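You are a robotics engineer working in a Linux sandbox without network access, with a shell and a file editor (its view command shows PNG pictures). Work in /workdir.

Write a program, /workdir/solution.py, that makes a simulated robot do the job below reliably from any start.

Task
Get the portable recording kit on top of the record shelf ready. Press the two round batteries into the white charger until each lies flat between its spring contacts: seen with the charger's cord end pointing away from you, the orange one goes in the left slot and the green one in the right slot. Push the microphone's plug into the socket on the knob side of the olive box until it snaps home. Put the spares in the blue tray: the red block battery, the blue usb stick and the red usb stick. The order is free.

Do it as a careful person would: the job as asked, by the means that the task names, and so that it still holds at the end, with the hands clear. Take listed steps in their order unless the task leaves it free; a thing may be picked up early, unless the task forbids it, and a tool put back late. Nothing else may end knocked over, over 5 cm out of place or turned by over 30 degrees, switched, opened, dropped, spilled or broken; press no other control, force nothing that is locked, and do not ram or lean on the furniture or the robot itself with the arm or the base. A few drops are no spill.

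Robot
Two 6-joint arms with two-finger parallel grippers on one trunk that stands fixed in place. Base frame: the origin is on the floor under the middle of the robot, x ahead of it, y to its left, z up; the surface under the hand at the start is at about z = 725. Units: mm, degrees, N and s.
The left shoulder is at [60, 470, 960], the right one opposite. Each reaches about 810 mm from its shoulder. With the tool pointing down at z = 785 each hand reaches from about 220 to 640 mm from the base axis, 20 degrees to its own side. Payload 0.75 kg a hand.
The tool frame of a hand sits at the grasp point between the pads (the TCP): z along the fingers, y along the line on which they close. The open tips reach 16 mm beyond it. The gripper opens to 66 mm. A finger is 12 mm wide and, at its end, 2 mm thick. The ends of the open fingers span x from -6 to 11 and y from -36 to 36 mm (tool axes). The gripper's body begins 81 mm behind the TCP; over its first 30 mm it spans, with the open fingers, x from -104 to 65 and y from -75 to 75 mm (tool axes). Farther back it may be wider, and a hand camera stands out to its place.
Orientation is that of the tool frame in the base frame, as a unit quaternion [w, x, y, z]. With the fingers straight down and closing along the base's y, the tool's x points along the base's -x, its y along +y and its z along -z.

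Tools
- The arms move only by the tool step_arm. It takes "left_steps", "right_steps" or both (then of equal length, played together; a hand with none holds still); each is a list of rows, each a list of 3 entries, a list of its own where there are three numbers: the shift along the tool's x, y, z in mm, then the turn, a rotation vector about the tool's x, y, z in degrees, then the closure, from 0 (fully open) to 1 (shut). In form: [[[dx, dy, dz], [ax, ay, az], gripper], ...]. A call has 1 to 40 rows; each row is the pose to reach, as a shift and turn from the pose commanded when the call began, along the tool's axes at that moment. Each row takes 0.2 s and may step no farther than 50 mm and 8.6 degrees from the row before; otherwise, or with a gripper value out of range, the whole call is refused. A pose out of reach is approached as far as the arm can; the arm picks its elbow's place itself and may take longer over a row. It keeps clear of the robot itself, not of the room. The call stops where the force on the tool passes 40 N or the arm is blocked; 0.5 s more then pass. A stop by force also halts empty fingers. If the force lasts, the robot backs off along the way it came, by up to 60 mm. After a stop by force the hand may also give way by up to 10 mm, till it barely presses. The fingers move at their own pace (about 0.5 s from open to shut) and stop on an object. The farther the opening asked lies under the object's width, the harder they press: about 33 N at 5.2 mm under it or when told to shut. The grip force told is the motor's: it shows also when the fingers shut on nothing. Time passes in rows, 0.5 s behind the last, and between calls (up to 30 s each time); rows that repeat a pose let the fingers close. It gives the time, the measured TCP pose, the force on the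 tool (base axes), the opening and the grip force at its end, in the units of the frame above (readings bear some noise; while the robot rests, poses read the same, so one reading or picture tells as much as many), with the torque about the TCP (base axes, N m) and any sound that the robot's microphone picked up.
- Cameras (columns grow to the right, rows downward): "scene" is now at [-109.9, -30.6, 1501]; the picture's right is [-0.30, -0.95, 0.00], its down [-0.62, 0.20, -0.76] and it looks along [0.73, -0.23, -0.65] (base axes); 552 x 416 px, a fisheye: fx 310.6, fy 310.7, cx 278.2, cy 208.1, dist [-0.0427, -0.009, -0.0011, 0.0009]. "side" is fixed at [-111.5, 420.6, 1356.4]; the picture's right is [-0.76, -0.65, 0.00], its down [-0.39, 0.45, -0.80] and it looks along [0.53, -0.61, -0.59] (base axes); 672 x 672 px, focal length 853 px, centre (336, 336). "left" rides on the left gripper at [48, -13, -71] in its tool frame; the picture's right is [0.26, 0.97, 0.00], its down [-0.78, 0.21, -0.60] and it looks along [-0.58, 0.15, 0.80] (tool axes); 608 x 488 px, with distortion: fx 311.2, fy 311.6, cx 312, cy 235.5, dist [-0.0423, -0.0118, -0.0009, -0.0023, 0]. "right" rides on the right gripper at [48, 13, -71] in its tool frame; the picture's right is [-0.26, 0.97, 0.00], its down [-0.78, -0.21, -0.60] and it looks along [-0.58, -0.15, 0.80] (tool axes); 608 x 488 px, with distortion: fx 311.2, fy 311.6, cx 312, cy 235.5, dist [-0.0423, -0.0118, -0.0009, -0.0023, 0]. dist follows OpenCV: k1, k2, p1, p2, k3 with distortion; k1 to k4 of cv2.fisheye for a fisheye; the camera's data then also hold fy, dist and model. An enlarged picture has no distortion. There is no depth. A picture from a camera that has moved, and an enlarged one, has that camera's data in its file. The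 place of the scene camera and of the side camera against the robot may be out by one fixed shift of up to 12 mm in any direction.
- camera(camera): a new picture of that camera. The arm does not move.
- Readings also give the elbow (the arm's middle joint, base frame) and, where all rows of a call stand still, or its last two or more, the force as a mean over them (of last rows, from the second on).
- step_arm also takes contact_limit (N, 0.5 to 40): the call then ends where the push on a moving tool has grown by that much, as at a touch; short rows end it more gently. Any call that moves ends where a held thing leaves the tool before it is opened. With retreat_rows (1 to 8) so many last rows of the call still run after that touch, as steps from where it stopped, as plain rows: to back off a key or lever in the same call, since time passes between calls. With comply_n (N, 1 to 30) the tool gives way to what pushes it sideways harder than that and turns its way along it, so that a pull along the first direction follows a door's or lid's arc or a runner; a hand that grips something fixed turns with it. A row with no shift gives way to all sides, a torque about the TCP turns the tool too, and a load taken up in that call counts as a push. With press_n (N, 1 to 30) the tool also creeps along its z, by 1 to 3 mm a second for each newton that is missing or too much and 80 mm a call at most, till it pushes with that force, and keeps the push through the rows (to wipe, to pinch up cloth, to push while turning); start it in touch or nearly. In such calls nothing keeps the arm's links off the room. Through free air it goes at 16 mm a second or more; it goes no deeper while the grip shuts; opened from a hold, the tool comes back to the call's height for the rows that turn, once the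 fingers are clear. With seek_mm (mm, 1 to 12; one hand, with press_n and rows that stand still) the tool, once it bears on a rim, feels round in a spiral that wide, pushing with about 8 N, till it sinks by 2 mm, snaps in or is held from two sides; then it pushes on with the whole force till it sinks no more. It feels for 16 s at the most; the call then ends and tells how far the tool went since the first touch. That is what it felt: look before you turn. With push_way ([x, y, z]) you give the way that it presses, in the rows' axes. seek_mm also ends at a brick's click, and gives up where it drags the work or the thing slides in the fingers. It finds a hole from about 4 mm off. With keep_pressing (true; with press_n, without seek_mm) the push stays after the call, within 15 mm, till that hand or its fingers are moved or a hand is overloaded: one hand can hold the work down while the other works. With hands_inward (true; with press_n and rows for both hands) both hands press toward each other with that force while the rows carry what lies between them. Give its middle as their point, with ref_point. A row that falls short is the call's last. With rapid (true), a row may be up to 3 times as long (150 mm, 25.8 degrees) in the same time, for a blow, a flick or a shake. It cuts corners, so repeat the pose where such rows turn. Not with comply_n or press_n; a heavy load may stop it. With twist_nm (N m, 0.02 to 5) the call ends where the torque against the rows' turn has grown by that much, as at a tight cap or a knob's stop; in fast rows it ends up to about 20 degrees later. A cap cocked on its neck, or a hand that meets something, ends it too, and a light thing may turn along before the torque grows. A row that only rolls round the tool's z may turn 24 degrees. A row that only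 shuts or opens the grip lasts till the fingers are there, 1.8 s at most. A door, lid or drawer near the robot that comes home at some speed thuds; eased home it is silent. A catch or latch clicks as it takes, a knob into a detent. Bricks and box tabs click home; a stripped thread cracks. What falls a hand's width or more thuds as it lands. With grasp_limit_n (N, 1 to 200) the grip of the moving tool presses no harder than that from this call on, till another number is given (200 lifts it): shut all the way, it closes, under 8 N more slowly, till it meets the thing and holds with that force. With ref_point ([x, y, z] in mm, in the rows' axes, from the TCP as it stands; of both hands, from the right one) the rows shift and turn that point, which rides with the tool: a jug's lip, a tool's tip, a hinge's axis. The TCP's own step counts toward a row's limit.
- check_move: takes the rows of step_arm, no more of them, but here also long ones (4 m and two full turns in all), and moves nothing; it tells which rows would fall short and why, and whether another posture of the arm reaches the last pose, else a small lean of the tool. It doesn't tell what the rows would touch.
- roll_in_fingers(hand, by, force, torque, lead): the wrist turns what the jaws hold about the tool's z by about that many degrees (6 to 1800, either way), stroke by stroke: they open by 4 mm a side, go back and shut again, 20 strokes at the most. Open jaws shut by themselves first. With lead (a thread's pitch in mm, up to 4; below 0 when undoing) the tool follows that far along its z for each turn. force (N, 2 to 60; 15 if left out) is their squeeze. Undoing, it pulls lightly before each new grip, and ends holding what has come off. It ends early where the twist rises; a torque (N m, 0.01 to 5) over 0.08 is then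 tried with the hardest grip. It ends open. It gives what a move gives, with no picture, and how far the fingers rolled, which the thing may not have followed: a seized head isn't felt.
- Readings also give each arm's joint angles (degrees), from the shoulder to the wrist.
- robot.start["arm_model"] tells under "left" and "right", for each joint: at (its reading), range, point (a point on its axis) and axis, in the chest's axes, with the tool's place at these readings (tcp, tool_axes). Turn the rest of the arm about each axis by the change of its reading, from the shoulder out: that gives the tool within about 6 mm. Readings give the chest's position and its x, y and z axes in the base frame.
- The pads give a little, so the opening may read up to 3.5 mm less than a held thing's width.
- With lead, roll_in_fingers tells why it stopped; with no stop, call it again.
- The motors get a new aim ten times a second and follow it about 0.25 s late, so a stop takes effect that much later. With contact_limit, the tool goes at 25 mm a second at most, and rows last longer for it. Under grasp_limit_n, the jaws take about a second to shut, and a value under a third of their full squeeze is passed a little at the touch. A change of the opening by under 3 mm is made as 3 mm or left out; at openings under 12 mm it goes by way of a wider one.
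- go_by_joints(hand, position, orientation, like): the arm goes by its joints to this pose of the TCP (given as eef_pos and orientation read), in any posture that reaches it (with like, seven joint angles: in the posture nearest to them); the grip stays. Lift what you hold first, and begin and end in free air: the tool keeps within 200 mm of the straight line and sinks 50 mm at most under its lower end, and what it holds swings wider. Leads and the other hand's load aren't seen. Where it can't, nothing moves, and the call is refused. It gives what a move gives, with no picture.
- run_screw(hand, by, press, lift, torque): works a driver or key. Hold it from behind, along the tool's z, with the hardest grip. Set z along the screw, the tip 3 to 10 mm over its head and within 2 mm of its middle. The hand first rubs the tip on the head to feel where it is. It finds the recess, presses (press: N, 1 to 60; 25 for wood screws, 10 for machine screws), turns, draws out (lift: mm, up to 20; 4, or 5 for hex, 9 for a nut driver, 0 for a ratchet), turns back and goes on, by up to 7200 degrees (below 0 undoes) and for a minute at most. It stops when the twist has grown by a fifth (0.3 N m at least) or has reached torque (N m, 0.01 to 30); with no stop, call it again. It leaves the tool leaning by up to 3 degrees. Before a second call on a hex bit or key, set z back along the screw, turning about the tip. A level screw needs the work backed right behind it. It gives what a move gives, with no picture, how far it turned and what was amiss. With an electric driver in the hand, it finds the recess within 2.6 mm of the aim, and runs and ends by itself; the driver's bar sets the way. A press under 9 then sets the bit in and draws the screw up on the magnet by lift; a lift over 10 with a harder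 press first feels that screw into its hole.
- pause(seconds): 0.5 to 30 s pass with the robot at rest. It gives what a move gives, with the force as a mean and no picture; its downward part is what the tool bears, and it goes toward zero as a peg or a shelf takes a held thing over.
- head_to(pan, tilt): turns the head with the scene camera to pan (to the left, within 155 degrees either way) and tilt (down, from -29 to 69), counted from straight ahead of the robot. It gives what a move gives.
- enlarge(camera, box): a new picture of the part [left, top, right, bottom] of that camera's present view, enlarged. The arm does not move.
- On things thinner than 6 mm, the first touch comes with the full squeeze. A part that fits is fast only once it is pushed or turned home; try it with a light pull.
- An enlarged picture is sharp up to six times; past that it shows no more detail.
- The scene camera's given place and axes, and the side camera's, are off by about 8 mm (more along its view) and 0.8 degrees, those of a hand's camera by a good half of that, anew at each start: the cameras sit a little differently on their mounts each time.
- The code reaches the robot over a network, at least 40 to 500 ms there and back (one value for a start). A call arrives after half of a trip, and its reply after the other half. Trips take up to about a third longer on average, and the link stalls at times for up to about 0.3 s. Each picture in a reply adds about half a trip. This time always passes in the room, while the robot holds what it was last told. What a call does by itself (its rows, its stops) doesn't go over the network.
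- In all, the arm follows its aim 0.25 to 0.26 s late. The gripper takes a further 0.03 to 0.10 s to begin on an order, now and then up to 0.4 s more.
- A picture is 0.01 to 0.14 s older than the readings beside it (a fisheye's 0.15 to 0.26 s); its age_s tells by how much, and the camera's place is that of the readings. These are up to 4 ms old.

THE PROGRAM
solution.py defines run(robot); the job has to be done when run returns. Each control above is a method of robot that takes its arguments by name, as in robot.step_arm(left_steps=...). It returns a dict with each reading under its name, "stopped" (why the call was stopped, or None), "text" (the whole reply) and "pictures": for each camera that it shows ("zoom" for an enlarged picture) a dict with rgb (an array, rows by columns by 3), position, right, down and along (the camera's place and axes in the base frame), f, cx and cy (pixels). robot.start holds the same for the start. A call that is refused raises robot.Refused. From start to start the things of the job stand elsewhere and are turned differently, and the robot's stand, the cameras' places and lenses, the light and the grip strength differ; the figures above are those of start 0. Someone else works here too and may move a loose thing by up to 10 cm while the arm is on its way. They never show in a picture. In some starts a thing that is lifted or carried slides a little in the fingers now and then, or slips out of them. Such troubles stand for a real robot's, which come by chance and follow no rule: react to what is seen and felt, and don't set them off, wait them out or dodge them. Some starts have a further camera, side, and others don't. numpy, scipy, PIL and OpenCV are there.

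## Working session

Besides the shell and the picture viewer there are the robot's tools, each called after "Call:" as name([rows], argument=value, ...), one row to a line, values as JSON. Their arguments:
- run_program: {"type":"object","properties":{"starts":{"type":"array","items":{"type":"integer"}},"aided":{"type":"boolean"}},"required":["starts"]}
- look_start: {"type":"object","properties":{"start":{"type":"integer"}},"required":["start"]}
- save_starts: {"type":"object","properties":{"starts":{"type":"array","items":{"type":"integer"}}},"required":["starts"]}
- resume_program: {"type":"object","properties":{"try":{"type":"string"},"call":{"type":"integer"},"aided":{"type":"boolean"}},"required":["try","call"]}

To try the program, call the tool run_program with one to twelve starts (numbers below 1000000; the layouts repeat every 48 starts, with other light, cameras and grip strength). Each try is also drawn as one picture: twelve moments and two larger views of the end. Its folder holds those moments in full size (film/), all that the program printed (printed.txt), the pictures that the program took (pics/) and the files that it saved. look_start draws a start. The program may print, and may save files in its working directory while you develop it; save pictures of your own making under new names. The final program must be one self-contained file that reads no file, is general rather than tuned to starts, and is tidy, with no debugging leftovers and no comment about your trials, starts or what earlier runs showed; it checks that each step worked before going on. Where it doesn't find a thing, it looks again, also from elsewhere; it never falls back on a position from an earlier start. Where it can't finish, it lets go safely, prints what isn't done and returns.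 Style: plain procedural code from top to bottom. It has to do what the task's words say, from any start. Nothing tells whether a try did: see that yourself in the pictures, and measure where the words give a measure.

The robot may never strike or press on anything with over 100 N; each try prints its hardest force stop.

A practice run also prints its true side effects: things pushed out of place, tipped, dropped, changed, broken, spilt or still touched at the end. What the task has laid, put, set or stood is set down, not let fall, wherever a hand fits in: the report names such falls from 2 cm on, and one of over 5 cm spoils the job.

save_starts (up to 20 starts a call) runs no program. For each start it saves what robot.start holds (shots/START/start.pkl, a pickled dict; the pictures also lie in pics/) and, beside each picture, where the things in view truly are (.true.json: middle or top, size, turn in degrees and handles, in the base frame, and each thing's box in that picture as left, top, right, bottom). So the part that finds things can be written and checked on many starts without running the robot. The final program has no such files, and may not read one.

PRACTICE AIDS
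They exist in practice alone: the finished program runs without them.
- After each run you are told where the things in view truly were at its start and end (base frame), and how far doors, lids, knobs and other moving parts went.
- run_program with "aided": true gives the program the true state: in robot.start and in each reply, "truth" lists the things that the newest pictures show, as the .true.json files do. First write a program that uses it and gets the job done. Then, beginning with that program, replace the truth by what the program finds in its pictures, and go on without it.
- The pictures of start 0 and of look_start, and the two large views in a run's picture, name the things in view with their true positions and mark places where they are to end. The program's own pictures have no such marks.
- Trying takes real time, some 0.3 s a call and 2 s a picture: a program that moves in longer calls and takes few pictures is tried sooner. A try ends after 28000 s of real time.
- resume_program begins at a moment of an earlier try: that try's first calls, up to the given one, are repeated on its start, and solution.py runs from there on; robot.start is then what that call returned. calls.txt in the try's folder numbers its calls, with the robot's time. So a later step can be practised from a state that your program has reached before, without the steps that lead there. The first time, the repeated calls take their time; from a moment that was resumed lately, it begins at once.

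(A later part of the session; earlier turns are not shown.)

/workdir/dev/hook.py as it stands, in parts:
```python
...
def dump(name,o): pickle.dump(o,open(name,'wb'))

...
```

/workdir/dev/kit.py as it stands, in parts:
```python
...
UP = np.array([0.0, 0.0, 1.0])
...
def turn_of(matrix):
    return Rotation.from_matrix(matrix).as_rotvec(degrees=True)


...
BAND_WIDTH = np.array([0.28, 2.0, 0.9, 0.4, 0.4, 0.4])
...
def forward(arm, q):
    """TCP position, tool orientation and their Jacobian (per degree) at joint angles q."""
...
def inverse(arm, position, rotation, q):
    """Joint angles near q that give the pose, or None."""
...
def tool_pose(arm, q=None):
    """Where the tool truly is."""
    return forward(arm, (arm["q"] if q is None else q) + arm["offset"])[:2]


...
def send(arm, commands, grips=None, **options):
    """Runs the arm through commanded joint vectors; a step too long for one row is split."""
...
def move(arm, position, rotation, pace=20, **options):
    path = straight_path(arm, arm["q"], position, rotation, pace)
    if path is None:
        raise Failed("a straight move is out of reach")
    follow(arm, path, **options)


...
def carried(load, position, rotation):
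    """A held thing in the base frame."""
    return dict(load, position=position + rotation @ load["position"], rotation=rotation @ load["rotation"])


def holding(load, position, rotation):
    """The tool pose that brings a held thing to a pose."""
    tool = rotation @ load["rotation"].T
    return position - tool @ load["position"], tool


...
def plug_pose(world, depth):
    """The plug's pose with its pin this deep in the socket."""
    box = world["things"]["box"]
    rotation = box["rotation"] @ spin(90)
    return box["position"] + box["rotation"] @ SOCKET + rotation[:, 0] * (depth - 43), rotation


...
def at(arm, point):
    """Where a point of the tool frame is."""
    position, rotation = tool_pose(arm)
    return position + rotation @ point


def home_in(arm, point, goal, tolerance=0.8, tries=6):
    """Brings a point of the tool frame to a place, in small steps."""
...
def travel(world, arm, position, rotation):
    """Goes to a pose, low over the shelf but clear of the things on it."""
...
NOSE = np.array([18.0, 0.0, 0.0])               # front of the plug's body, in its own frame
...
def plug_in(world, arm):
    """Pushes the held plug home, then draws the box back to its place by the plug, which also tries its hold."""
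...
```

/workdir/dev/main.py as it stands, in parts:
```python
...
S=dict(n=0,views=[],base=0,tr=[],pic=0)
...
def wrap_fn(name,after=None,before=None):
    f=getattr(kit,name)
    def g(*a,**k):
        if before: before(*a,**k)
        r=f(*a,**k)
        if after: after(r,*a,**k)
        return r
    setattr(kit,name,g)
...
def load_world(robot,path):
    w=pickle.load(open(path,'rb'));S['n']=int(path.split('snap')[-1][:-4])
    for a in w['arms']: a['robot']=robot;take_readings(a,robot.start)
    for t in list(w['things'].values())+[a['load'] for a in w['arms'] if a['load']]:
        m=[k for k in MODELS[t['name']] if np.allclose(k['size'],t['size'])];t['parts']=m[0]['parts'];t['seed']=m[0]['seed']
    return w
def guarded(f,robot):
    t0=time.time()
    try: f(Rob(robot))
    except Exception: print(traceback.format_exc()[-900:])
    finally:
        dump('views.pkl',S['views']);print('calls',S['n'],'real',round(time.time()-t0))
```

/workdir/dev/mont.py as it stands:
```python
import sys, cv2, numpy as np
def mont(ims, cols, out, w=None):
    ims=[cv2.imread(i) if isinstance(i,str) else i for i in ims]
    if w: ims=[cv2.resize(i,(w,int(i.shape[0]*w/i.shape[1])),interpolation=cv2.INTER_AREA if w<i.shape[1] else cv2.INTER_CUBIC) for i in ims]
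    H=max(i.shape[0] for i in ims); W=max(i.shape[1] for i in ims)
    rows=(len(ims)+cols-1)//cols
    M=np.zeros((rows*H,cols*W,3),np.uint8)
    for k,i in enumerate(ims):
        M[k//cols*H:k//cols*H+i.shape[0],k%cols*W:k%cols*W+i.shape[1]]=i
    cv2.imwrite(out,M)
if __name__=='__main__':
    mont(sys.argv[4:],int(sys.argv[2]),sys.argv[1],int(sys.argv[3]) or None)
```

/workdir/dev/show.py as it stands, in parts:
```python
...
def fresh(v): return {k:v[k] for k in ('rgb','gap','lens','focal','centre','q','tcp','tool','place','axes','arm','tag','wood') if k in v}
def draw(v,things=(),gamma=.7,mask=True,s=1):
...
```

```bash
cd /workdir && cat dev/main.py dev/show.py dev/build.sh solution.py; cat runs/028_start0/printed.txt | tail -80
```

```text
import sys,time,traceback,os
sys.path.insert(0,'/workdir/dev')
import kit
from show import *
from hook import Spy,slim,slimarm,dump
S=dict(n=0,views=[],base=0,tr=[],pic=0)
class Rob(Spy):
    def __getattr__(s,n):
        f=getattr(s.r,n)
        def g(**k):
            r=f(**k);S['n']+=1;S['t']=r.get('t')
            if r.get('truth'): S['tr']=r['truth']
            if r.get('stopped') or r.get('heard'): print('   #',S['n'],n,r.get('stopped'),r.get('heard'))
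            return r
        return g
def wrap_fn(name,after=None,before=None):
    f=getattr(kit,name)
    def g(*a,**k):
        if before: before(*a,**k)
        r=f(*a,**k)
        if after: after(r,*a,**k)
        return r
    setattr(kit,name,g)
def e(t):
    try: return err(t,S['tr'])
    except Exception: return None
def show(views,things,tag):
    for v in views[:3]:
        im=draw(v,things);cv2.putText(im,'%d %s'%(S['n'],tag),(8,24),0,.8,(0,255,255),2);cv2.imwrite('v%03d.jpg'%S['pic'],im);S['pic']+=1
def on_view(v,*a):
    d=slim(v);d['wood']=v.get('wood');d['n']=S['n'];d['truth']=S['tr'];d['load']=v['arm']['load'];S['views'].append(d)
wrap_fn('look',on_view);wrap_fn('look_closer',on_view)
def on_confirm(r,w,views,name,*a,**k):
    t=w['things'].get(name)
    print('  ',S['n'],'see',name,r,'%.2f %.2f'%(t.get('score',0),t.get('doubt',0)) if t else '',t['position'] if t else '',e(t) if t else '')
    if len(views)<22: show(views,[t] if t else [],name+' '+str(r))
wrap_fn('confirm',on_confirm);wrap_fn('identify',on_confirm)
def pre_load(arm,views): S['old']=arm['load']
def on_load(r,arm,views):
    l=arm['load'];t=carried(l,*tool_pose(arm))
    print('  ',S['n'],'load %.2f'%l['score'],l['position'],'moved',l['position']-S['old']['position'],turn_of(l['rotation']@S['old']['rotation'].T),'err',e(t),'gap',arm['gap']);show(views,[t],'load')
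wrap_fn('check_load',on_load,pre_load)
def on_batt(r,w,arm,name):
    t=w['things'][name];p,R=slot_pose(w,name);print('  ',S['n'],'slot %.2f'%t['score'],(t['position']-p)@R,round(t['rotation'][2,0],3),kit.in_slot(w,name),[(a['centre'],a['tilt']) for a in true_of(S['tr'],name)]);show([arm['view']],[t],'slot')
wrap_fn('check_battery',on_batt)
def describe(p):
    R=p['rotation'];return '%s c%.0f y%.0f l%.0f g%.0f %s'%(p['arm']['name'][0],p['cost'],heading(np.cross(R[:,1],UP)),-np.degrees(np.arcsin(R[2,0])),p['gap'],'' if p['relay'] is None else 'RELAY '+str(p['relay'][1][:2].round()))
def snap(w):
    d=dict(w);d['arms']=[slimarm(a) for a in w['arms']];dump('snap%d.pkl'%S['n'],d)
def pre_bring(w,name,way): print(S['n'],'t',S.get('t'),'BRING',name,describe(way))
wrap_fn('bring',None,pre_bring)
wrap_fn('next_move',None,lambda w,n:snap(w))
for f in('plug_in','seat_battery'): wrap_fn(f,None,lambda w,arm,f=f:(snap(w),print('  ',S['n'],f)))
def load_world(robot,path):
    w=pickle.load(open(path,'rb'));S['n']=int(path.split('snap')[-1][:-4])
    for a in w['arms']: a['robot']=robot;take_readings(a,robot.start)
    for t in list(w['things'].values())+[a['load'] for a in w['arms'] if a['load']]:
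        m=[k for k in MODELS[t['name']] if np.allclose(k['size'],t['size'])];t['parts']=m[0]['parts'];t['seed']=m[0]['seed']
    return w
def guarded(f,robot):
    t0=time.time()
    try: f(Rob(robot))
    except Exception: print(traceback.format_exc()[-900:])
    finally:
        dump('views.pkl',S['views']);print('calls',S['n'],'real',round(time.time()-t0))
import sys,pickle
sys.path.insert(0,'/workdir/dev')
from kit import *
from scipy.optimize import least_squares
from mont import mont
np.set_printoptions(precision=2,suppress=True,linewidth=200)
def fresh(v): return {k:v[k] for k in ('rgb','gap','lens','focal','centre','q','tcp','tool','place','axes','arm','tag','wood') if k in v}
def draw(v,things=(),gamma=.7,mask=True,s=1):
    im=np.clip(255*(v['rgb'][...,::-1]/255.)**gamma,0,255).astype(np.uint8)
    im=cv2.resize(im,None,fx=s,fy=s,interpolation=cv2.INTER_CUBIC)
    if mask:
        cs=cv2.findContours((in_sight(v)<.5).astype(np.uint8),cv2.RETR_LIST,cv2.CHAIN_APPROX_NONE)[0]
        cv2.drawContours(im,[c*s for c in cs],-1,(0,0,255),1)
    for t in things:
        for cue,shape in t['parts']:
            P=part_outline(v,t,shape,1.5)[0]
            P=P[unit(P-v['place'])@v['axes'][:,2]>.58]
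            for p in (to_pixels(v,P)+.5)*s-.5:
                if abs(p).max()<5000: cv2.circle(im,(int(p[0]*8),int(p[1]*8)),4,(255,0,255),-1,cv2.LINE_AA,3)
    return im
def true_of(tr,name):
    pick=lambda k:[t for t in tr if k in t['name']]
    if name in('orange battery','green battery'): return pick('rechargeable')
    return pick({'blue usb stick':'usb','red usb stick':'usb','tray':'tray','charger':'battery charger','box':'olive','plug':'microphone plug'}.get(name,name))
def err(t,tr):
    L=true_of(tr,t['name'])
    if not L: return None
    T=min(L,key=lambda a:np.linalg.norm(a['centre']-t['position']))
    off={'blue usb stick':90,'red usb stick':90,'plug':90,'charger':90}.get(t['name'],0)
    per=360 if t['name'] in('orange battery','green battery','plug','charger') else 180
    return np.r_[t['position']-T['centre'],wrap(heading(t['rotation'][:,0])-T['yaw']-off,per)]
#!/bin/sh
cd /workdir; cat src/[a-z]_*.py > dev/kit.py
import sys
sys.path.insert(0,'/workdir/dev')
from main import *
def run(robot):
    guarded(kit.run,robot)
calibration: 57 pairs of views agree within 0.31 mm
calibration: 186 pairs of views agree within 0.28 mm
calibration: 184 pairs of views agree within 0.27 mm
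   49 see orange battery True 0.78 0.10 [359.37 -86.02 731.78] [-1.63  0.98 -0.22  0.07]
   49 see green battery True 0.79 0.11 [298.73 -60.96 731.78] [-2.27  1.04 -0.22 -0.56]
   49 see blue usb stick True 0.86 0.10 [349.26 140.68 728.78] [-1.74  0.68 -0.22 -0.16]
   49 see red usb stick True 0.87 0.13 [570.26  71.28 728.78] [-0.74  1.28 -0.22  0.75]
   49 see block battery True 0.91 0.09 [291.5  179.47 747.28] [-1.5   1.47 -1.72 -0.97]
   49 see tray True 0.96 0.12 [449.39 120.   731.78] [-1.61  1.   -0.22 -0.3 ]
   49 see charger True 0.73 0.08 [428.23 -49.03 739.28] None
   49 see box True 0.81 0.13 [ 516.28 -227.65  750.78] [-3.72  2.35 -0.22 -0.15]
   49 see plug True 0.62 0.15 [ 356.36 -199.84  730.78] [-1.64  0.16 -0.22 -1.76]
49 t 98.3 BRING orange battery r c20 y101 l8 g22 
   52 see orange battery True 0.81 0.22 [359.66 -87.3  731.78] [-1.34 -0.3  -0.22 -0.22]
   59 seat_battery
   62 load 0.52 [ 4.29 -0.02 11.42] moved [ 0.02 -0.02 -0.15] [-0.01  1.4  -0.09] err [-0.52 -0.2   0.36  0.13] gap 12.9
   62 see charger True 0.70 0.17 [428.   -50.13 739.28] [-2.   -0.13  0.28 -0.27]
   # 72 step_arm stopped in row 4 (right hand): the force on the tool passed its limit at 40 N (the readings are from after the stop); the commanded pose is now the measured one None
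   79 see charger True 0.86 0.10 [428.91 -50.23 739.28] [-1.09  0.77  0.28 -0.03]
   79 slot 0.47 [ 0.19 -0.76 -2.03] 0.062 True [([448.0, -57.0, 750.0], 0), ([301.0, -62.0, 732.0], 0)]
79 t None BRING green battery r c17 y153 l8 g28 
   82 see green battery True 0.79 0.22 [299.89 -62.84 731.78] [-1.11 -0.84 -0.22 -0.65]
   90 seat_battery
   93 load 0.56 [ 6.15 -0.02 13.01] moved [ 0.44 -0.02 -0.06] [-0.03  1.57 -0.2 ] err [-0.28  0.02 -0.44  0.02] gap 12.9
   93 see charger True 0.75 0.17 [429.24 -50.69 739.28] [-0.76  0.31  0.28  0.2 ]
   # 107 step_arm stopped in row 4 (right hand): the force on the tool passed its limit at 49 N (the readings are from after the stop); the commanded pose is now the measured one None
   114 see charger True 0.83 0.11 [428.54 -52.   739.28] [-1.46 -0.    0.28  0.35]
   114 slot 0.87 [ 0.09  0.89 -1.13] 0.003 True [([448.0, -59.0, 750.0], 0), ([412.0, -59.0, 750.0], 0)]
114 t None BRING red usb stick l c19 y1 l30 g32 
   119 see red usb stick False 0.87 0.13 [570.26  71.28 728.78] [ -5.74 -83.72  -0.22   3.75]
   119 see red usb stick True 0.74 0.44 [579.42 155.7  728.78] [ 3.42  0.7  -0.22 -1.16]
   123 see red usb stick True 0.84 0.20 [574.17 155.45 728.78] [-1.83  0.45 -0.22 -0.36]
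   132 load 0.88 [ 4.37 -0.03 16.13] moved [-0.31 -0.03  0.63] [ 0.04 -0.96 -0.13] err [-1.81  1.44 -0.89 -0.33] gap 16.8
   132 see tray True 0.83 0.34 [449.1  120.18 731.78] [-1.9   1.18 -0.22 -0.09]
   142 see red usb stick True 0.81 0.24 [462.61 154.57 730.78] [-2.39  1.57 -2.22  0.6 ]
142 t None BRING blue usb stick l c6 y180 l8 g32 
   145 see blue usb stick True 0.87 0.23 [348.45 140.36 728.78] [-2.55  0.36 -0.22 -0.57]
   155 load 0.88 [ 4.29 -0.01 14.86] moved [ 0.58 -0.01  0.4 ] [0.01 1.56 0.01] err [-1.37  1.08 -1.11 -0.44] gap 16.8
   155 see tray True 0.81 0.23 [450.5  118.64 731.78] [-0.5  -0.36 -0.22 -0.19]
   163 see blue usb stick True 0.80 0.28 [441.37  84.89 730.78] [-0.63  0.89 -2.22 -0.31]
163 t None BRING block battery l c0 y65 l8 g40 
   166 see block battery True 0.91 0.20 [291.57 178.69 747.28] [-1.43  0.69 -1.72  0.15]
   175 load 0.88 [ 6.73  0.04 18.99] moved [ 0.3   0.04 -0.03] [-0.13 -1.57 -0.01] err [-1.55  1.2  -1.89 -0.24] gap 25.4
   175 see tray True 0.73 0.72 [449.75 120.41 731.78] [-1.25  1.41 -0.22 -0.2 ]
   185 see block battery True 0.91 0.20 [462.86 117.71 749.28] [-2.14  0.71 -3.72 -0.39]
185 t None BRING plug r c2 y178 l15 g26 
   194 see box True 0.83 0.11 [ 517.14 -228.48  750.78] [-2.86  1.52 -0.22 -0.34]
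   215 see box True 0.71 0.12 [ 581.71 -225.4   750.78] [-3.29  1.6  -0.22 -0.66]
215 t None BRING plug r c2 y178 l15 g26 
   219 see plug True 0.71 0.37 [ 357.99 -199.46  730.78] [-0.01  0.54 -0.22 -0.05]
   226 plug_in
   235 load 0.52 [ 0.04 -0.02 13.36] moved [-0.54 -0.02 -0.23] [ 0.06 -2.28  0.27] err [-2.05  0.63  0.   -0.78] gap 10.5
   # 265 step_arm stopped in row 2 (right hand): the force on the tool passed its limit at 40 N (the readings are from after the stop); the commanded pose is now the measured one None
Traceback (most recent call last):
  File "/workdir/dev/main.py", line 62, in guarded
    try: f(Rob(robot))
         ~^^^^^^^^^^^^
  File "/workdir/dev/kit.py", line 1468, in run
    work(get_bearings(robot))
    ~~~~^^^^^^^^^^^^^^^^^^^^^
  File "/workdir/dev/kit.py", line 1462, in work
    bring(world, *next_move(world, names))
    ~~~~~^^^^^^^^^^^^^^^^^^^^^^^^^^^^^^^^^
  File "/workdir/dev/main.py", line 20, in g
    r=f(*a,**k)
  File "/workdir/dev/kit.py", line 1450, in bring
    plug_in(world, arm)
    ~~~~~~~^^^^^^^^^^^^
  File "/workdir/dev/main.py", line 20, in g
    r=f(*a,**k)
  File "/workdir/dev/kit.py", line 1396, in plug_in
    raise Failed("the plug didn't snap home")
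kit.Failed: the plug didn't snap home

calls 266 real 963
```

```bash
cd /workdir && cat > dev/t24.py <<'E'
from show import *
V=pickle.load(open('runs/028_start0/views.pkl','rb'))
ims=[]
for v in V[-4:]:
    print(v['n'],v['arm'] if isinstance(v['arm'],str) else '',v['place'],v['focal'],v['rgb'].shape)
    ims.append(cv2.resize(draw(fresh(v),[],mask=False),(760,610)))
cv2.imwrite('/tmp/m.png',np.vstack([np.hstack(ims[:2]),np.hstack(ims[2:])]))
for t in V[-1]['truth']: print(t)
E
cd dev && cd .. && PYTHONPATH=dev python3 dev/t24.py; sed -n 225,270p runs/028_start0/calls.txt | cut -c1-260; cat dev/hook.py dev/xp.py
```

```text
225 498.9 s step_arm
226 501.1 s step_arm
227 509.9 s step_arm
228 512.1 s step_arm
229 514.0 s step_arm
230 515.4 s step_arm
231 521.5 s step_arm
232 521.8 s camera
233 522.1 s enlarge
234 522.5 s camera
235 522.8 s enlarge
236 524.7 s step_arm
237 526.0 s step_arm
238 527.4 s step_arm
239 528.7 s step_arm
240 530.1 s step_arm
241 531.4 s step_arm
242 532.8 s step_arm
243 534.1 s step_arm
244 535.5 s step_arm
245 536.8 s step_arm
246 538.1 s step_arm
247 539.5 s step_arm
248 540.8 s step_arm
249 542.2 s step_arm
250 543.5 s step_arm
251 544.9 s step_arm
252 546.0 s step_arm
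253 547.2 s step_arm
254 548.3 s step_arm
255 549.5 s step_arm
256 550.6 s step_arm
257 551.7 s step_arm
258 552.9 s step_arm
259 554.0 s step_arm
260 555.1 s step_arm
261 556.3 s step_arm
262 557.4 s step_arm
263 558.6 s step_arm
264 559.7 s step_arm
265 560.9 s step_arm
266 562.2 s step_arm
import pickle, numpy as np, traceback
np.set_printoptions(precision=2,suppress=True,linewidth=200)
class Spy:
    def __init__(s,robot):
        s.r=robot;s.start=robot.start;s.Refused=robot.Refused;s.log=[]
    def __getattr__(s,n):
        f=getattr(s.r,n)
        def g(**k):
            r=f(**k);s.log.append((n,k,r));return r
        return g
KEEP=('rgb','gap','lens','focal','centre','q','tcp','tool','place','axes','tag')
def slim(v):
    d={k:v[k] for k in KEEP if k in v}; d['arm']=slimarm(v['arm']); return d
def slimarm(a): return {k:v for k,v in a.items() if k not in('robot','view','reply','world')}
def dump(name,o): pickle.dump(o,open(name,'wb'))

def load_arms(robot,saved):
    from kit import take_readings
    arms=[]
    for a in saved:
        a=dict(a);a['robot']=robot;take_readings(a,robot.start);arms.append(a)
    return arms
def save_state(arms,extra=None,name='state.pkl'):
    dump(name,([slimarm(a) for a in arms],extra))
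def truth(reply,name):
    return [t for t in reply.get('truth',[]) if name in t['name']]
from kit import *
from hook import *
import cv2
N=[0]
def side(robot,point,span=120,tag=''):
    P=SIDE
    l=(np.array(point)-P['position']);u=P['f']*l@P['right']/(l@P['along'])+P['cx'];v=P['f']*l@P['down']/(l@P['along'])+P['cy']
    r=robot.enlarge(camera='side',box=[int(u-span/2),int(v-span/2),int(u+span/2),int(v+span/2)])
    im=r['pictures']['zoom']['rgb'][...,::-1].copy();cv2.putText(im,tag,(10,30),0,1,(0,255,255),2)
    cv2.imwrite(f's{N[0]:02d}.png',im);N[0]+=1
    return r
def keep(v,tag=''):
    im=v['rgb'][...,::-1].copy();cv2.putText(im,tag,(10,30),0,1,(0,255,255),2);cv2.imwrite(f's{N[0]:02d}.png',im);N[0]+=1
def use_start(s):
    global SIDE
    SIDE=pickle.load(open(f'/workdir/shots/{s}/start.pkl','rb'))['pictures']['side']
def at(arm,point):
    p,R=tool_pose(arm);return p+R@point
def servo(arm,point,goal,tol=0.7,tries=8,gain=0.8):
    for k in range(tries):
        e=goal-at(arm,point)
        print('   servo',e)
        if np.linalg.norm(e)<tol: return
        nudge(arm,e*gain,point)
def tr(r,name,near):
    L=truth(r,name)
    if not L: return None
    t=min(L,key=lambda t:np.linalg.norm(np.array(t.get('centre',t.get('top')))-near));return t.get('centre'),t.get('yaw'),t.get('tilt')
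def extra(r):
    return [l for l in r['text'].split('\n') if not l.startswith(('left','right','t:','chest','head'))]
def shift(arm,d,rows=1,settle=2,**o):
    p,R,_=forward(arm,arm['command'])
    cs=[inverse(arm,p+np.array(d,float)*k/rows,R,arm['command']) for k in range(1,rows+1)]
    return send(arm,cs+cs[-1:]*settle,**o)Traceback (most recent call last):
  File "/workdir/dev/t24.py", line 1, in <module>
    from show import *
  File "/workdir/dev/show.py", line 3, in <module>
    from kit import *
  File "/workdir/dev/kit.py", line 9, in <module>
    import cv2
ModuleNotFoundError: No module named 'cv2'
```

View /tmp/m.png

```text
The path /tmp/m.png does not exist. Please provide a valid path.
```

```bash
cd /workdir && echo $PYTHONPATH; python3 dev/t24.py
```

```text
232  [ 381.44 -149.94  815.72] [311.2 311.6] (488, 608, 3)
233  [ 381.44 -149.94  815.72] [1441.1 1441.1] (486, 608, 3)
234  [404.26  32.83 909.57] [311.2 311.6] (488, 608, 3)
235  [404.26  32.73 909.57] [1433. 1433.] (486, 608, 3)
{'name': 'rechargeable battery', 'centre': [448.0, -59.0, 750.0], 'size': [50.0, 14.0, 14.0], 'yaw': -89.0, 'tilt': 0, 'foot_top_z': [743.0, 757.0]}
{'name': 'first charger slot', 'top': [449.0, -59.0, 743.0], 'size': [53.0, 17.0], 'yaw': 90.0}
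{'name': 'rechargeable battery', 'centre': [412.0, -59.0, 750.0], 'size': [50.0, 14.0, 14.0], 'yaw': -90.0, 'tilt': 0, 'foot_top_z': [743.0, 757.0]}
{'name': 'second charger slot', 'top': [411.0, -59.0, 743.0], 'size': [53.0, 17.0], 'yaw': 90.0}
{'name': 'usb stick', 'centre': [442.0, 84.0, 733.0], 'size': [18.0, 8.0, 42.0], 'yaw': -109.0, 'tilt': 90, 'foot_top_z': [729.0, 737.0]}
{'name': 'blue battery tray', 'centre': [451.0, 119.0, 732.0], 'size': [130.0, 85.0, 14.0], 'yaw': -109.0, 'tilt': 0, 'foot_top_z': [725.0, 739.0]}
{'name': 'usb stick', 'centre': [465.0, 153.0, 733.0], 'size': [18.0, 8.0, 42.0], 'yaw': -108.0, 'tilt': 90, 'foot_top_z': [729.0, 737.0]}
{'name': 'block battery', 'centre': [465.0, 117.0, 753.0], 'size': [26.0, 18.0, 48.0], 'yaw': 131.0, 'tilt': 0, 'foot_top_z': [729.0, 777.0]}
{'name': 'microphone plug', 'centre': [460.0, -164.0, 746.0], 'size': [12.0, 12.0, 36.0], 'yaw': -88.0, 'tilt': 90, 'foot_top_z': [739.0, 753.0]}
{'name': 'interface input socket', 'centre': [521.0, -163.0, 747.0], 'size': [13.0, 13.0, 3.0], 'yaw': -88.0, 'tilt': 90, 'foot_top_z': [740.0, 754.0]}
{'name': 'interface gain knob', 'centre': [513.0, -199.0, 747.0], 'handles': [[512.0, -200.0, 747.0]], 'moves': 'turns', 'axis': [1.0, 0.03, 0.0], 'pivot': [521.0, -199.0, 747.0], 'now': 135.0, 'shut_open': [0.0, 270.0]}
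{'name': 'charger mains cord', 'centre': [544.0, -116.0, 729.0], 'corners': [[420.0, -108.0, 735.0], [426.0, -142.0, 728.0], [642.0, -89.0, 727.0], [640.0, -54.0, 734.0]], 'top_z': 735.0}
{'name': 'battery charger', 'centre': [430.0, -52.0, 739.0], 'size': [76.0, 116.0, 29.0], 'yaw': -180.0, 'tilt': 0, 'foot_top_z': [725.0, 754.0]}
{'name': 'interface volume knob', 'centre': [516.0, -279.0, 752.0], 'handles': [[514.0, -279.0, 752.0]], 'moves': 'turns', 'axis': [1.0, 0.03, 0.0], 'pivot': [523.0, -279.0, 752.0], 'now': 135.0, 'shut_open': [0.0, 270.0]}
{'name': 'olive audio interface', 'centre': [585.0, -227.0, 751.0], 'size': [178.0, 124.0, 52.0], 'yaw': -88.0, 'tilt': 0, 'foot_top_z': [725.0, 777.0]}
{'name': 'charger mains plug', 'centre': [594.0, -50.0, 736.0], 'size': [26.0, 22.0, 28.0], 'yaw': 90.0, 'tilt': 90, 'foot_top_z': [725.0, 747.0]}
```

View /tmp/m.png

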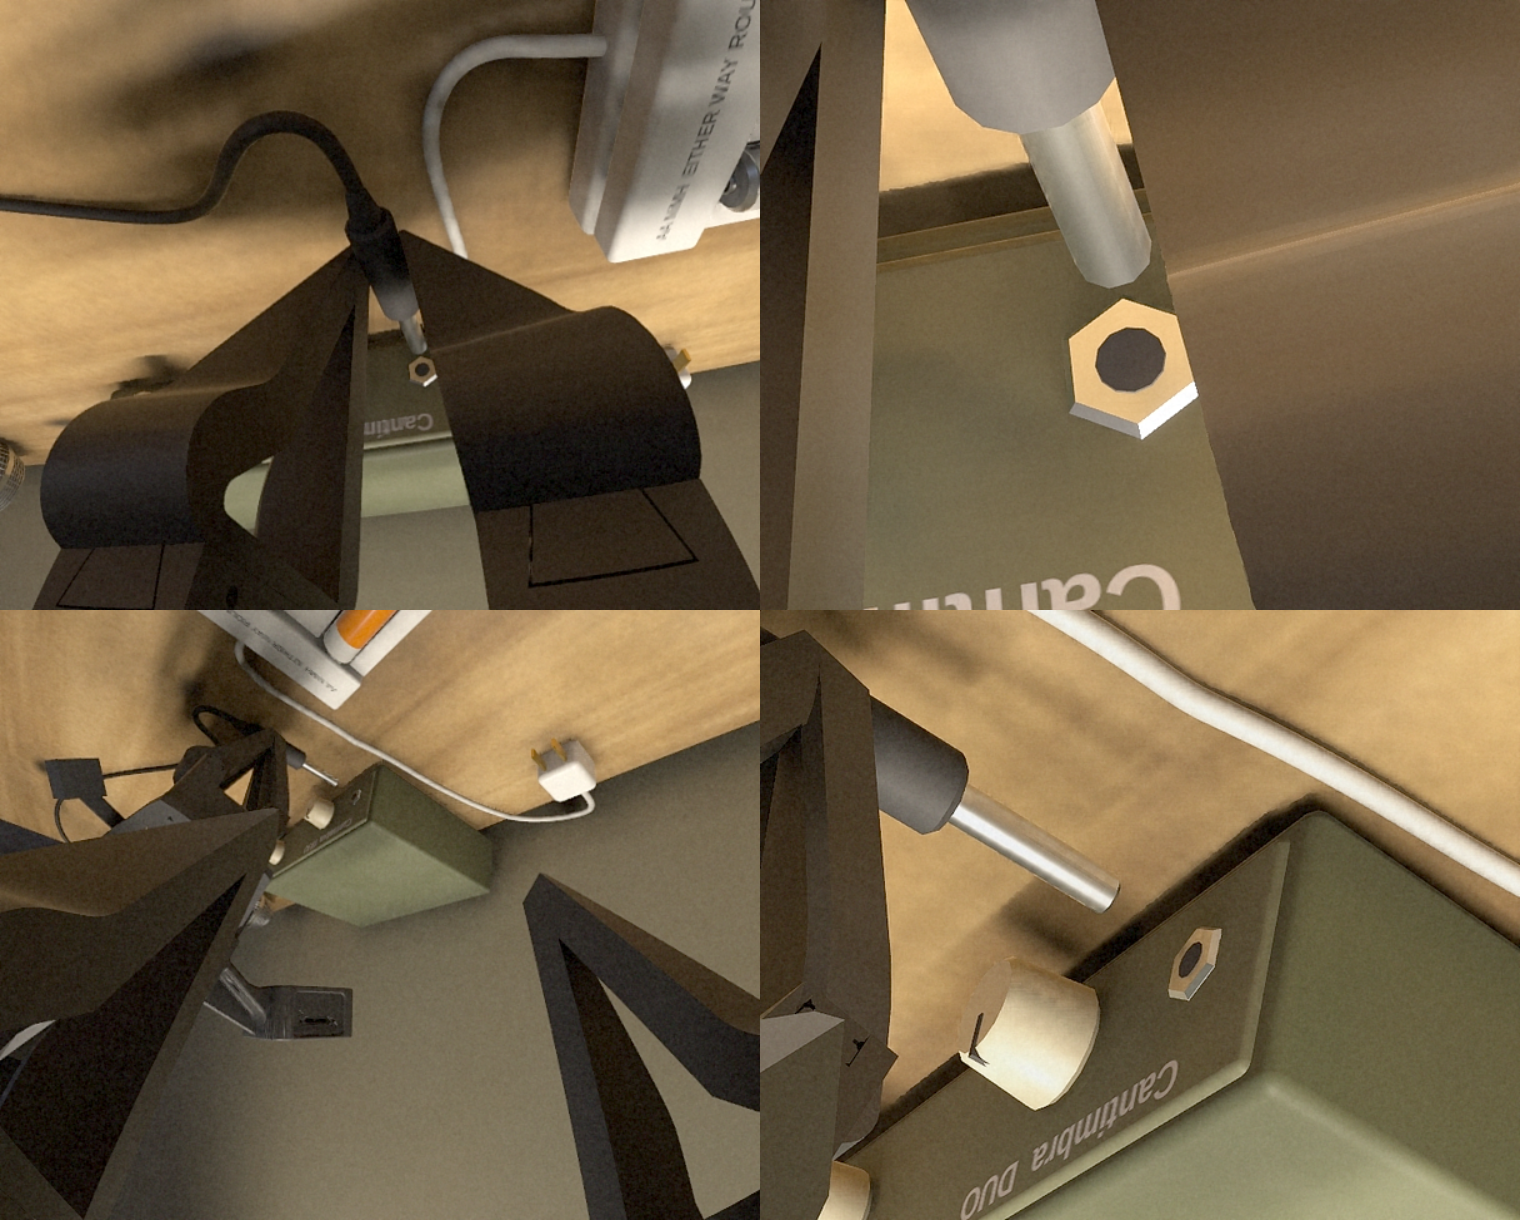

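```bash
cd /workdir && cat > solution.py <<'E'
import sys
sys.path.insert(0,'/workdir/dev')
from main import *
def job(robot):
    w=load_world(robot,'/workdir/runs/028_start0/snap226.pkl')
    arm=w['arms'][1]
    def after(r,a,*x,**k):
        if a is not arm: return
        l=arm['load']
        if not l: return
        t=carried(l,*tool_pose(arm));p,R=plug_pose(w,25)
        T=[x for x in S['tr'] if x['name']=='microphone plug'];K=[x for x in S['tr'] if 'input socket' in x['name']]
        print(S['n'],'est',(t['position']+t['rotation']@NOSE-p-R@NOSE)@R,turn_of(R.T@t['rotation']),'F',a['force'],[(x['centre'],x['yaw'],x['tilt']) for x in T+K])
    wrap_fn('send',after)
    kit.plug_in(w,arm)
def run(robot):
    guarded(job,robot)
E
```

```text
(no output)
```

Call:
resume_program(try="028_start0", call=226, aided=true)

```text
start 0: the program ran to its end; ended at 566 s after 38 calls; force stops 3, the hardest at 49 N; side effects: none; picture: runs/029_start0/film.png
truly, at the start (base frame, mm): rechargeable battery middle [361.0, -87.0, 732.0], turned 101.0 degrees; first charger slot top [449.0, -57.0, 743.0], turned 90.0 degrees; rechargeable battery middle [301.0, -62.0, 732.0], turned 154.0 degrees; second charger slot top [411.0, -57.0, 743.0], turned 90.0 degrees; usb stick middle [351.0, 140.0, 729.0], turned 90.0 degrees; blue battery tray middle [451.0, 119.0, 732.0], turned -109.0 degrees; usb stick middle [571.0, 70.0, 729.0], turned 90.0 degrees; block battery middle [293.0, 178.0, 749.0], turned -24.0 degrees; microphone plug middle [358.0, -200.0, 731.0], turned 90.0 degrees; interface input socket middle [457.0, -164.0, 748.0], turned -90.0 degrees; battery charger middle [430.0, -50.0, 739.0], turned 180.0 degrees; interface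 gain knob middle [449.0, -200.0, 748.0], turned to 135.0 degrees (shut 0.0, open 270.0); interface volume knob middle [449.0, -280.0, 753.0], turned to 135.0 degrees (shut 0.0, open 270.0); olive audio interface middle [520.0, -230.0, 751.0], turned -90.0 degrees; microphone cord middle [419.0, -322.0, 742.0]; charger mains cord middle [542.0, -115.0, 729.0]
truly, at the end (base frame, mm): rechargeable battery middle [448.0, -59.0, 750.0], turned -89.0 degrees; first charger slot top [449.0, -59.0, 743.0], turned 90.0 degrees; rechargeable battery middle [412.0, -59.0, 750.0], turned -90.0 degrees; second charger slot top [411.0, -59.0, 743.0], turned 90.0 degrees; usb stick middle [442.0, 84.0, 733.0], turned -109.0 degrees; blue battery tray middle [451.0, 119.0, 732.0], turned -109.0 degrees; usb stick middle [465.0, 153.0, 733.0], turned -108.0 degrees; block battery middle [465.0, 117.0, 753.0], turned 131.0 degrees; microphone plug middle [439.0, -160.0, 748.0], turned -87.0 degrees; interface input socket middle [459.0, -159.0, 748.0], turned -87.0 degrees; interface gain knob middle [453.0, -196.0, 748.0], turned to 135.0 degrees (shut 0.0, open 270.0); battery charger middle [430.0, -52.0, 739.0], turned -180.0 degrees; olive audio interface middle [526.0, -222.0, 751.0], turned -87.0 degrees; interface volume knob middle [457.0, -276.0, 752.0], turned to 135.0 degrees (shut 0.0, open 270.0); charger mains cord middle [544.0, -116.0, 729.0]; microphone cord middle [401.0, -328.0, 740.0]
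truly, parts that move: interface gain knob turns from 0 (shut) to 270 (open) degrees: 135 at the start, 135 to 135 on the way, 135 at the end; interface volume knob turns from 0 (shut) to 270 (open) degrees: 135 at the start, 135 to 135 on the way, 135 at the end
  1.26  0.51] [-0.01  0.24 -0.16] F [-14.2 -10.8   3.6] [([493.0, -161.0, 748.0], -89.0, 87), ([521.0, -163.0, 747.0], -88.0, 90)]
248 est [-4.02  0.1  -0.36] [-0.08  0.29 -0.14] F [-13.1  -8.2   5. ] [([494.0, -162.0, 747.0], -89.0, 87), ([521.0, -163.0, 747.0], -88.0, 90)]
249 est [-2.34 -0.22 -1.52] [-0.03  0.28 -0.15] F [-14.2  -9.9   3.6] [([496.0, -162.0, 746.0], -89.0, 87), ([521.0, -163.0, 747.0], -88.0, 90)]
250 est [-0.82 -0.2  -1.53] [-0.01  0.31 -0.07] F [-15.  -10.5   4.1] [([497.0, -162.0, 746.0], -89.0, 87), ([521.0, -163.0, 747.0], -88.0, 90)]
251 est [ 1.41 -1.73 -0.98] [-0.06  0.25 -0.05] F [-13.8  -9.8   3.3] [([499.0, -164.0, 747.0], -89.0, 88), ([521.0, -163.0, 747.0], -88.0, 90)]
252 est [ 1.51 -1.51 -1.08] [-0.12  0.51 -0.25] F [-17.  -11.9   5.1] [([500.0, -163.0, 747.0], -89.0, 88), ([521.0, -163.0, 747.0], -88.0, 90)]
253 est [ 2.1  -0.54 -1.09] [-0.15  0.72 -0.32] F [-20.4 -13.9   6.6] [([500.0, -163.0, 747.0], -89.0, 88), ([521.0, -163.0, 747.0], -89.0, 90)]
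254 est [ 2.59 -0.01 -0.99] [-0.16  0.79 -0.22] F [-20.6 -12.7   7.3] [([501.0, -162.0, 747.0], -89.0, 88), ([522.0, -162.0, 747.0], -89.0, 90)]
255 est [ 3.69  0.85 -1.14] [-0.16  0.93 -0.14] F [-22.6 -12.5   7. ] [([502.0, -161.0, 747.0], -89.0, 88), ([522.0, -161.0, 747.0], -90.0, 90)]
256 est [ 3.76  0.98 -1.23] [-0.26  1.12 -0.16] F [-24.4 -14.3   8.1] [([502.0, -161.0, 747.0], -89.0, 88), ([523.0, -161.0, 747.0], -90.0, 90)]
257 est [ 4.03  1.14 -1.4 ] [-0.39  1.36 -0.29] F [-27.9 -16.1   9.7] [([502.0, -161.0, 747.0], -89.0, 87), ([523.0, -161.0, 747.0], -90.0, 90)]
258 est [ 4.11  1.4  -2.44] [-0.45  1.61 -0.27] F [-30.8 -16.8  10.6] [([502.0, -161.0, 746.0], -89.0, 89), ([523.0, -161.0, 747.0], -90.0, 90)]
   # 259 step_arm stopped in row 2 (right hand): the force on the tool passed its limit at 40 N (the readings are from after the stop); the commanded pose is now the measured one snap
259 est [ 4.96  0.65 -3.41] [-0.78  2.04 -0.45] F [-1.9 -1.   1.5] [([503.0, -161.0, 746.0], -89.0, 93), ([523.0, -161.0, 747.0], -90.0, 90)]
260 est [ 4.81  0.81 -3.24] [-0.87  1.97 -0.65] F [-0.6 -1.8 -6.8] [([503.0, -161.0, 746.0], -89.0, 93), ([522.0, -161.0, 747.0], -90.0, 90)]
261 est [-58.08   2.15   1.62] [-0.87  0.85  0.27] F [ 16.   11.9 -11.5] [([440.0, -161.0, 750.0], -87.0, 89), ([459.0, -160.0, 750.0], -87.0, 89)]
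262 est [5.21 1.47 1.98] [-0.84  0.87  0.48] F [-2.6 -2.2 -7.3] [([440.0, -161.0, 751.0], -87.0, 89), ([460.0, -160.0, 750.0], -87.0, 89)]
calls 264 real 151
```

```bash
cd /workdir && cat > solution.py <<'E'
import sys
sys.path.insert(0,'/workdir/dev')
from main import *
L=[]
def job(robot):
    w=load_world(robot,'/workdir/runs/028_start0/snap226.pkl')
    arm=w['arms'][1]
    def after(r,a,*x,**k):
        if a is not arm: return
        J=forward(a,a['q'])[2]
        L.append((a['command']-a['q'],J,a['force'],np.array(r['right_moment']),a['q']))
    wrap_fn('send',after)
    position, rotation = plug_pose(w, -14)
    way = rotation[:, 0]
    travel(w, arm, *holding(arm["load"], position - 15 * way + 10 * UP, rotation))
    move(arm, *holding(arm["load"], position, rotation), pace=6)
    base=arm['command'].copy()
    rng=np.random.default_rng(0)
    for k in range(16):
        send(arm,[base+rng.uniform(-1,1,6)*BAND_WIDTH*[1,.6,.8,2,2,2]]*5)
    dump('L.pkl',L)
def run(robot):
    guarded(job,robot)
E
```

```text
(no output)
```

Call:
resume_program(try="028_start0", call=226, aided=true)

```text
start 0: the program ran to its end; ended at 542 s after 19 calls; force stops 0; side effects: interface was pushed out of place; mic plug is still touched; picture: runs/030_start0/film.png
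truly, at the start (base frame, mm): rechargeable battery middle [361.0, -87.0, 732.0], turned 101.0 degrees; first charger slot top [449.0, -57.0, 743.0], turned 90.0 degrees; rechargeable battery middle [301.0, -62.0, 732.0], turned 154.0 degrees; second charger slot top [411.0, -57.0, 743.0], turned 90.0 degrees; usb stick middle [351.0, 140.0, 729.0], turned 90.0 degrees; blue battery tray middle [451.0, 119.0, 732.0], turned -109.0 degrees; usb stick middle [571.0, 70.0, 729.0], turned 90.0 degrees; block battery middle [293.0, 178.0, 749.0], turned -24.0 degrees; microphone plug middle [358.0, -200.0, 731.0], turned 90.0 degrees; interface input socket middle [457.0, -164.0, 748.0], turned -90.0 degrees; battery charger middle [430.0, -50.0, 739.0], turned 180.0 degrees; interface gain knob middle [449.0, -200.0, 748.0], turned to 135.0 degrees (shut 0.0, open 270.0); interface volume knob middle [449.0, -280.0, 753.0], turned to 135.0 degrees (shut 0.0, open 270.0); olive audio interface middle [520.0, -230.0, 751.0], turned -90.0 degrees; microphone cord middle [419.0, -322.0, 742.0]; charger mains cord middle [542.0, -115.0, 729.0]
truly, at the end (base frame, mm): rechargeable battery middle [448.0, -59.0, 750.0], turned -89.0 degrees; first charger slot top [449.0, -59.0, 743.0], turned 90.0 degrees; rechargeable battery middle [412.0, -59.0, 750.0], turned -90.0 degrees; second charger slot top [411.0, -59.0, 743.0], turned 90.0 degrees; usb stick middle [442.0, 84.0, 733.0], turned -109.0 degrees; blue battery tray middle [451.0, 119.0, 732.0], turned -109.0 degrees; usb stick middle [465.0, 153.0, 733.0], turned -108.0 degrees; block battery middle [465.0, 117.0, 753.0], turned 131.0 degrees; microphone plug middle [456.0, -164.0, 739.0], turned -90.0 degrees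; interface input socket middle [521.0, -163.0, 747.0], turned -88.0 degrees; interface gain knob middle [513.0, -199.0, 747.0], turned to 135.0 degrees (shut 0.0, open 270.0); charger mains cord middle [544.0, -116.0, 729.0]; battery charger middle [430.0, -52.0, 739.0], turned -180.0 degrees; interface volume knob middle [516.0, -279.0, 752.0], turned to 135.0 degrees (shut 0.0, open 270.0); olive audio interface middle [585.0, -227.0, 751.0], turned -88.0 degrees; microphone cord middle [399.0, -333.0, 738.0]
truly, parts that move: interface gain knob turns from 0 (shut) to 270 (open) degrees: 135 at the start, 135 to 135 on the way, 135 at the end; interface volume knob turns from 0 (shut) to 270 (open) degrees: 135 at the start, 135 to 135 on the way, 135 at the end
calls 245 real 99
```

```bash
cd /workdir && cat > dev/t25.py <<'E'
from show import *
L=pickle.load(open('runs/030_start0/L.pkl','rb'))
lead=np.array([l[0] for l in L]);tau=np.array([-(np.degrees(l[1][:3]).T@l[2]/1000+l[1][3:].T@l[3]) for l in L])
for j in range(6):
    A=np.c_[np.radians(lead[:,j]),np.ones(len(L))];c=np.linalg.lstsq(A,tau[:,j],rcond=None)[0]
    print(j,c,(A@c-tau[:,j]).std(),lead[:,j].min(),lead[:,j].max())
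print(np.c_[lead,tau])
E
python3 dev/t25.py
```

```text
0 [94.38  0.12] 6.938893903907228e-18 -0.04935419002490704 0.15961776395231198
1 [873.94   5.31] 1.1657341758564144e-15 -0.4303578275986055 -0.2874557031871774
2 [1493.     13.28] 1.4432899320127035e-15 -0.6974240784014683 -0.5378275978305709
3 [-1172.87    -4.76] 8.500145032286355e-16 -0.23525937758094884 -0.21992257019821437
4 [-372.99   -0.8 ] 3.885780586188048e-16 0.01438078346456706 0.26401077032328146
5 [-197.76    0.71] 3.9898639947466563e-17 0.1878680167026019 0.20207493784680253
[[ 0.16 -0.29 -0.54 -0.24  0.01  0.2   0.38  0.93 -0.74  0.06 -0.89  0.02]
 [-0.05 -0.43 -0.7  -0.22  0.26  0.19  0.04 -1.25 -4.9  -0.26 -2.52  0.07]]
```

```bash
cd /workdir && sed -i 's/        send(arm,\[base/        kit.send(arm,[base/; s/rng.uniform(-1,1,6)\*BAND_WIDTH\*\[1,.6,.8,2,2,2\]/(rng.uniform(-1,1,6)+[0,-.6,0,0,0,0])*BAND_WIDTH*[1,.5,.8,2,2,2]/' solution.py && cat solution.py | tail -8
```

```text
    move(arm, *holding(arm["load"], position, rotation), pace=6)
    base=arm['command'].copy()
    rng=np.random.default_rng(0)
    for k in range(16):
        kit.send(arm,[base+(rng.uniform(-1,1,6)+[0,-.6,0,0,0,0])*BAND_WIDTH*[1,.5,.8,2,2,2]]*5)
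    dump('L.pkl',L)
def run(robot):
    guarded(job,robot)
```

Call:
resume_program(try="028_start0", call=226, aided=true)

```text
start 0: the program ran to its end; ended at 542 s after 19 calls; force stops 0; side effects: interface was pushed out of place; mic plug is still touched; picture: runs/031_start0/film.png
truly, at the start (base frame, mm): rechargeable battery middle [361.0, -87.0, 732.0], turned 101.0 degrees; first charger slot top [449.0, -57.0, 743.0], turned 90.0 degrees; rechargeable battery middle [301.0, -62.0, 732.0], turned 154.0 degrees; second charger slot top [411.0, -57.0, 743.0], turned 90.0 degrees; usb stick middle [351.0, 140.0, 729.0], turned 90.0 degrees; blue battery tray middle [451.0, 119.0, 732.0], turned -109.0 degrees; usb stick middle [571.0, 70.0, 729.0], turned 90.0 degrees; block battery middle [293.0, 178.0, 749.0], turned -24.0 degrees; microphone plug middle [358.0, -200.0, 731.0], turned 90.0 degrees; interface input socket middle [457.0, -164.0, 748.0], turned -90.0 degrees; battery charger middle [430.0, -50.0, 739.0], turned 180.0 degrees; interface gain knob middle [449.0, -200.0, 748.0], turned to 135.0 degrees (shut 0.0, open 270.0); interface volume knob middle [449.0, -280.0, 753.0], turned to 135.0 degrees (shut 0.0, open 270.0); olive audio interface middle [520.0, -230.0, 751.0], turned -90.0 degrees; microphone cord middle [419.0, -322.0, 742.0]; charger mains cord middle [542.0, -115.0, 729.0]
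truly, at the end (base frame, mm): rechargeable battery middle [448.0, -59.0, 750.0], turned -89.0 degrees; first charger slot top [449.0, -59.0, 743.0], turned 90.0 degrees; rechargeable battery middle [412.0, -59.0, 750.0], turned -90.0 degrees; second charger slot top [411.0, -59.0, 743.0], turned 90.0 degrees; usb stick middle [442.0, 84.0, 733.0], turned -109.0 degrees; blue battery tray middle [451.0, 119.0, 732.0], turned -109.0 degrees; usb stick middle [465.0, 153.0, 733.0], turned -108.0 degrees; block battery middle [465.0, 117.0, 753.0], turned 131.0 degrees; microphone plug middle [459.0, -160.0, 746.0], turned -90.0 degrees; interface input socket middle [521.0, -163.0, 747.0], turned -88.0 degrees; interface gain knob middle [513.0, -199.0, 747.0], turned to 135.0 degrees (shut 0.0, open 270.0); charger mains cord middle [544.0, -116.0, 729.0]; battery charger middle [430.0, -52.0, 739.0], turned -180.0 degrees; interface volume knob middle [516.0, -279.0, 752.0], turned to 135.0 degrees (shut 0.0, open 270.0); olive audio interface middle [585.0, -227.0, 751.0], turned -88.0 degrees; charger mains plug middle [594.0, -50.0, 736.0], turned 90.0 degrees
truly, parts that move: interface gain knob turns from 0 (shut) to 270 (open) degrees: 135 at the start, 135 to 135 on the way, 135 at the end; interface volume knob turns from 0 (shut) to 270 (open) degrees: 135 at the start, 135 to 135 on the way, 135 at the end
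calls 245 real 83
```

```bash
cd /workdir && sed -i 's/030_/031_/' dev/t25.py && python3 dev/t25.py
```

```text
0 [19.46  0.12] 0.41186559176090526 -0.09968701290276982 0.19152510609421114
1 [114.35   1.8 ] 1.350188855877788 -1.9623150598774188 -0.22788020900645023
2 [420.65   1.55] 1.4197597091563194 -0.8441888776252711 0.22377061166736212
3 [20.69  0.01] 0.187529992988729 -0.5456044378533385 0.30657342063461357
4 [103.04  -0.6 ] 1.4260376265065269 -0.45835635407253505 0.5938161753191906
5 [ 1.13 -0.  ] 0.08460291029033593 -0.29713782858344473 0.7542003497582144
[[ 0.16 -0.35 -0.5  -0.33 -0.37  0.4   0.86 -0.43 -4.41 -0.13 -2.7   0.01]
 [-0.09 -0.41 -0.64  0.03 -0.2  -0.11  0.   -0.92 -4.75 -0.24 -2.86  0.06]
 [ 0.02 -1.49 -0.28 -0.55 -0.04  0.45 -0.08 -2.42 -3.62 -0.25 -1.35  0.04]
 [ 0.07 -0.56  0.12 -0.36  0.1   0.49 -0.56  2.03  2.27  0.17  0.72  0.07]
 [ 0.19 -1.96  0.22 -0.48  0.13  0.75 -0.56  0.19  3.22 -0.03  2.17 -0.08]
 [-0.1  -1.17 -0.76 -0.05  0.04  0.02  0.29 -1.18 -3.09 -0.28 -1.83 -0.09]
 [ 0.1  -1.26  0.14  0.2   0.07 -0.07 -0.18  0.91  2.65  0.33  1.44  0.14]
 [ 0.11 -1.22 -0.82 -0.2  -0.01 -0.02  0.46 -2.3  -3.6  -0.32 -1.8  -0.13]
 [-0.02 -0.34 -0.14  0.22  0.09 -0.3   0.36  2.65  2.23  0.14  0.63 -0.1 ]
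 [ 0.02 -1.45 -0.63 -0.34 -0.16  0.48  0.03 -1.58 -3.18 -0.12 -1.75  0.06]
 [-0.1  -0.44 -0.33  0.01  0.59 -0.12  0.03  2.09  1.94 -0.    0.85 -0.13]
 [ 0.04 -1.8  -0.61  0.31 -0.24 -0.13  0.51 -2.81 -3.4  -0.02 -1.58  0.1 ]
 [ 0.06 -1.71 -0.65 -0.02 -0.14  0.26  0.26 -2.73 -3.14 -0.29 -1.09 -0.06]
 [-0.06 -0.23 -0.28 -0.19  0.17 -0.13  0.65  1.24 -0.07  0.01 -0.17 -0.08]
 [ 0.05 -0.23 -0.17  0.12  0.17 -0.02  0.09  2.59  1.7   0.29  0.2   0.06]
 [ 0.13 -1.28  0.1   0.14 -0.08 -0.25 -0.21  0.81  2.91  0.3   1.47  0.09]
 [-0.1  -0.73  0.01 -0.28 -0.46  0.45 -0.32  0.69 -0.02  0.06 -0.37  0.06]
 [ 0.19 -0.33 -0.84 -0.28  0.57  0.22  0.81 -0.3  -4.14 -0.2  -2.28 -0.04]]
```

```bash
cd /workdir && cat > solution.py <<'E'
import sys
sys.path.insert(0,'/workdir/dev')
from main import *
L=[]
def job(robot):
    w=load_world(robot,'/workdir/runs/028_start0/snap226.pkl')
    arm=w['arms'][1]
    position, rotation = plug_pose(w, -14)
    way = rotation[:, 0]
    load=arm['load'];nose = load["position"] + load["rotation"] @ NOSE
    def after(r,a,*x,**k):
        p,R,J=forward(a,a['q']+a['offset'])
        J=J[:3]+np.radians(np.cross(J[3:].T,R@nose).T)
        L.append((a['command']-a['q'],J,a['force'],np.array(r['right_moment']),a['q']))
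    travel(w, arm, *holding(arm["load"], position - 15 * way + 10 * UP, rotation))
    move(arm, *holding(arm["load"], position, rotation), pace=6)
    move(arm, *holding(arm["load"], plug_pose(w,20)[0], rotation), pace=4)
    home_in(arm, nose, plug_pose(w, 23)[0] + rotation @ NOSE, 0.9, 4)
    wrap_fn('send',after)
    origin, frame, _ = forward(arm, arm["command"])
    for step in range(2, 21, 2):
        r=kit.send(arm, [inverse(arm, origin + step * way, frame, arm["command"])] * 4)
        print(step,L[-1][0],arm['force'],L[-1][3],at(arm,nose))
        if r['stopped']: break
    dump('L.pkl',L)
def run(robot):
    guarded(job,robot)
E
cat > dev/t25.py <<'E'
from show import *
L=pickle.load(open('runs/032_start0/L.pkl','rb'))
lead=np.array([l[0] for l in L]);tau=np.array([-(np.degrees(l[1][:3]).T@l[2]/1000) for l in L])
print(np.c_[lead,tau])
for j in range(6):
    A=np.c_[np.radians(lead[2:-1,j]),np.ones(len(L)-3)];c=np.linalg.lstsq(A,tau[2:-1,j],rcond=None)[0]
    print(j,c,(A@c-tau[2:-1,j]).std())
E
```

```text
(no output)
```

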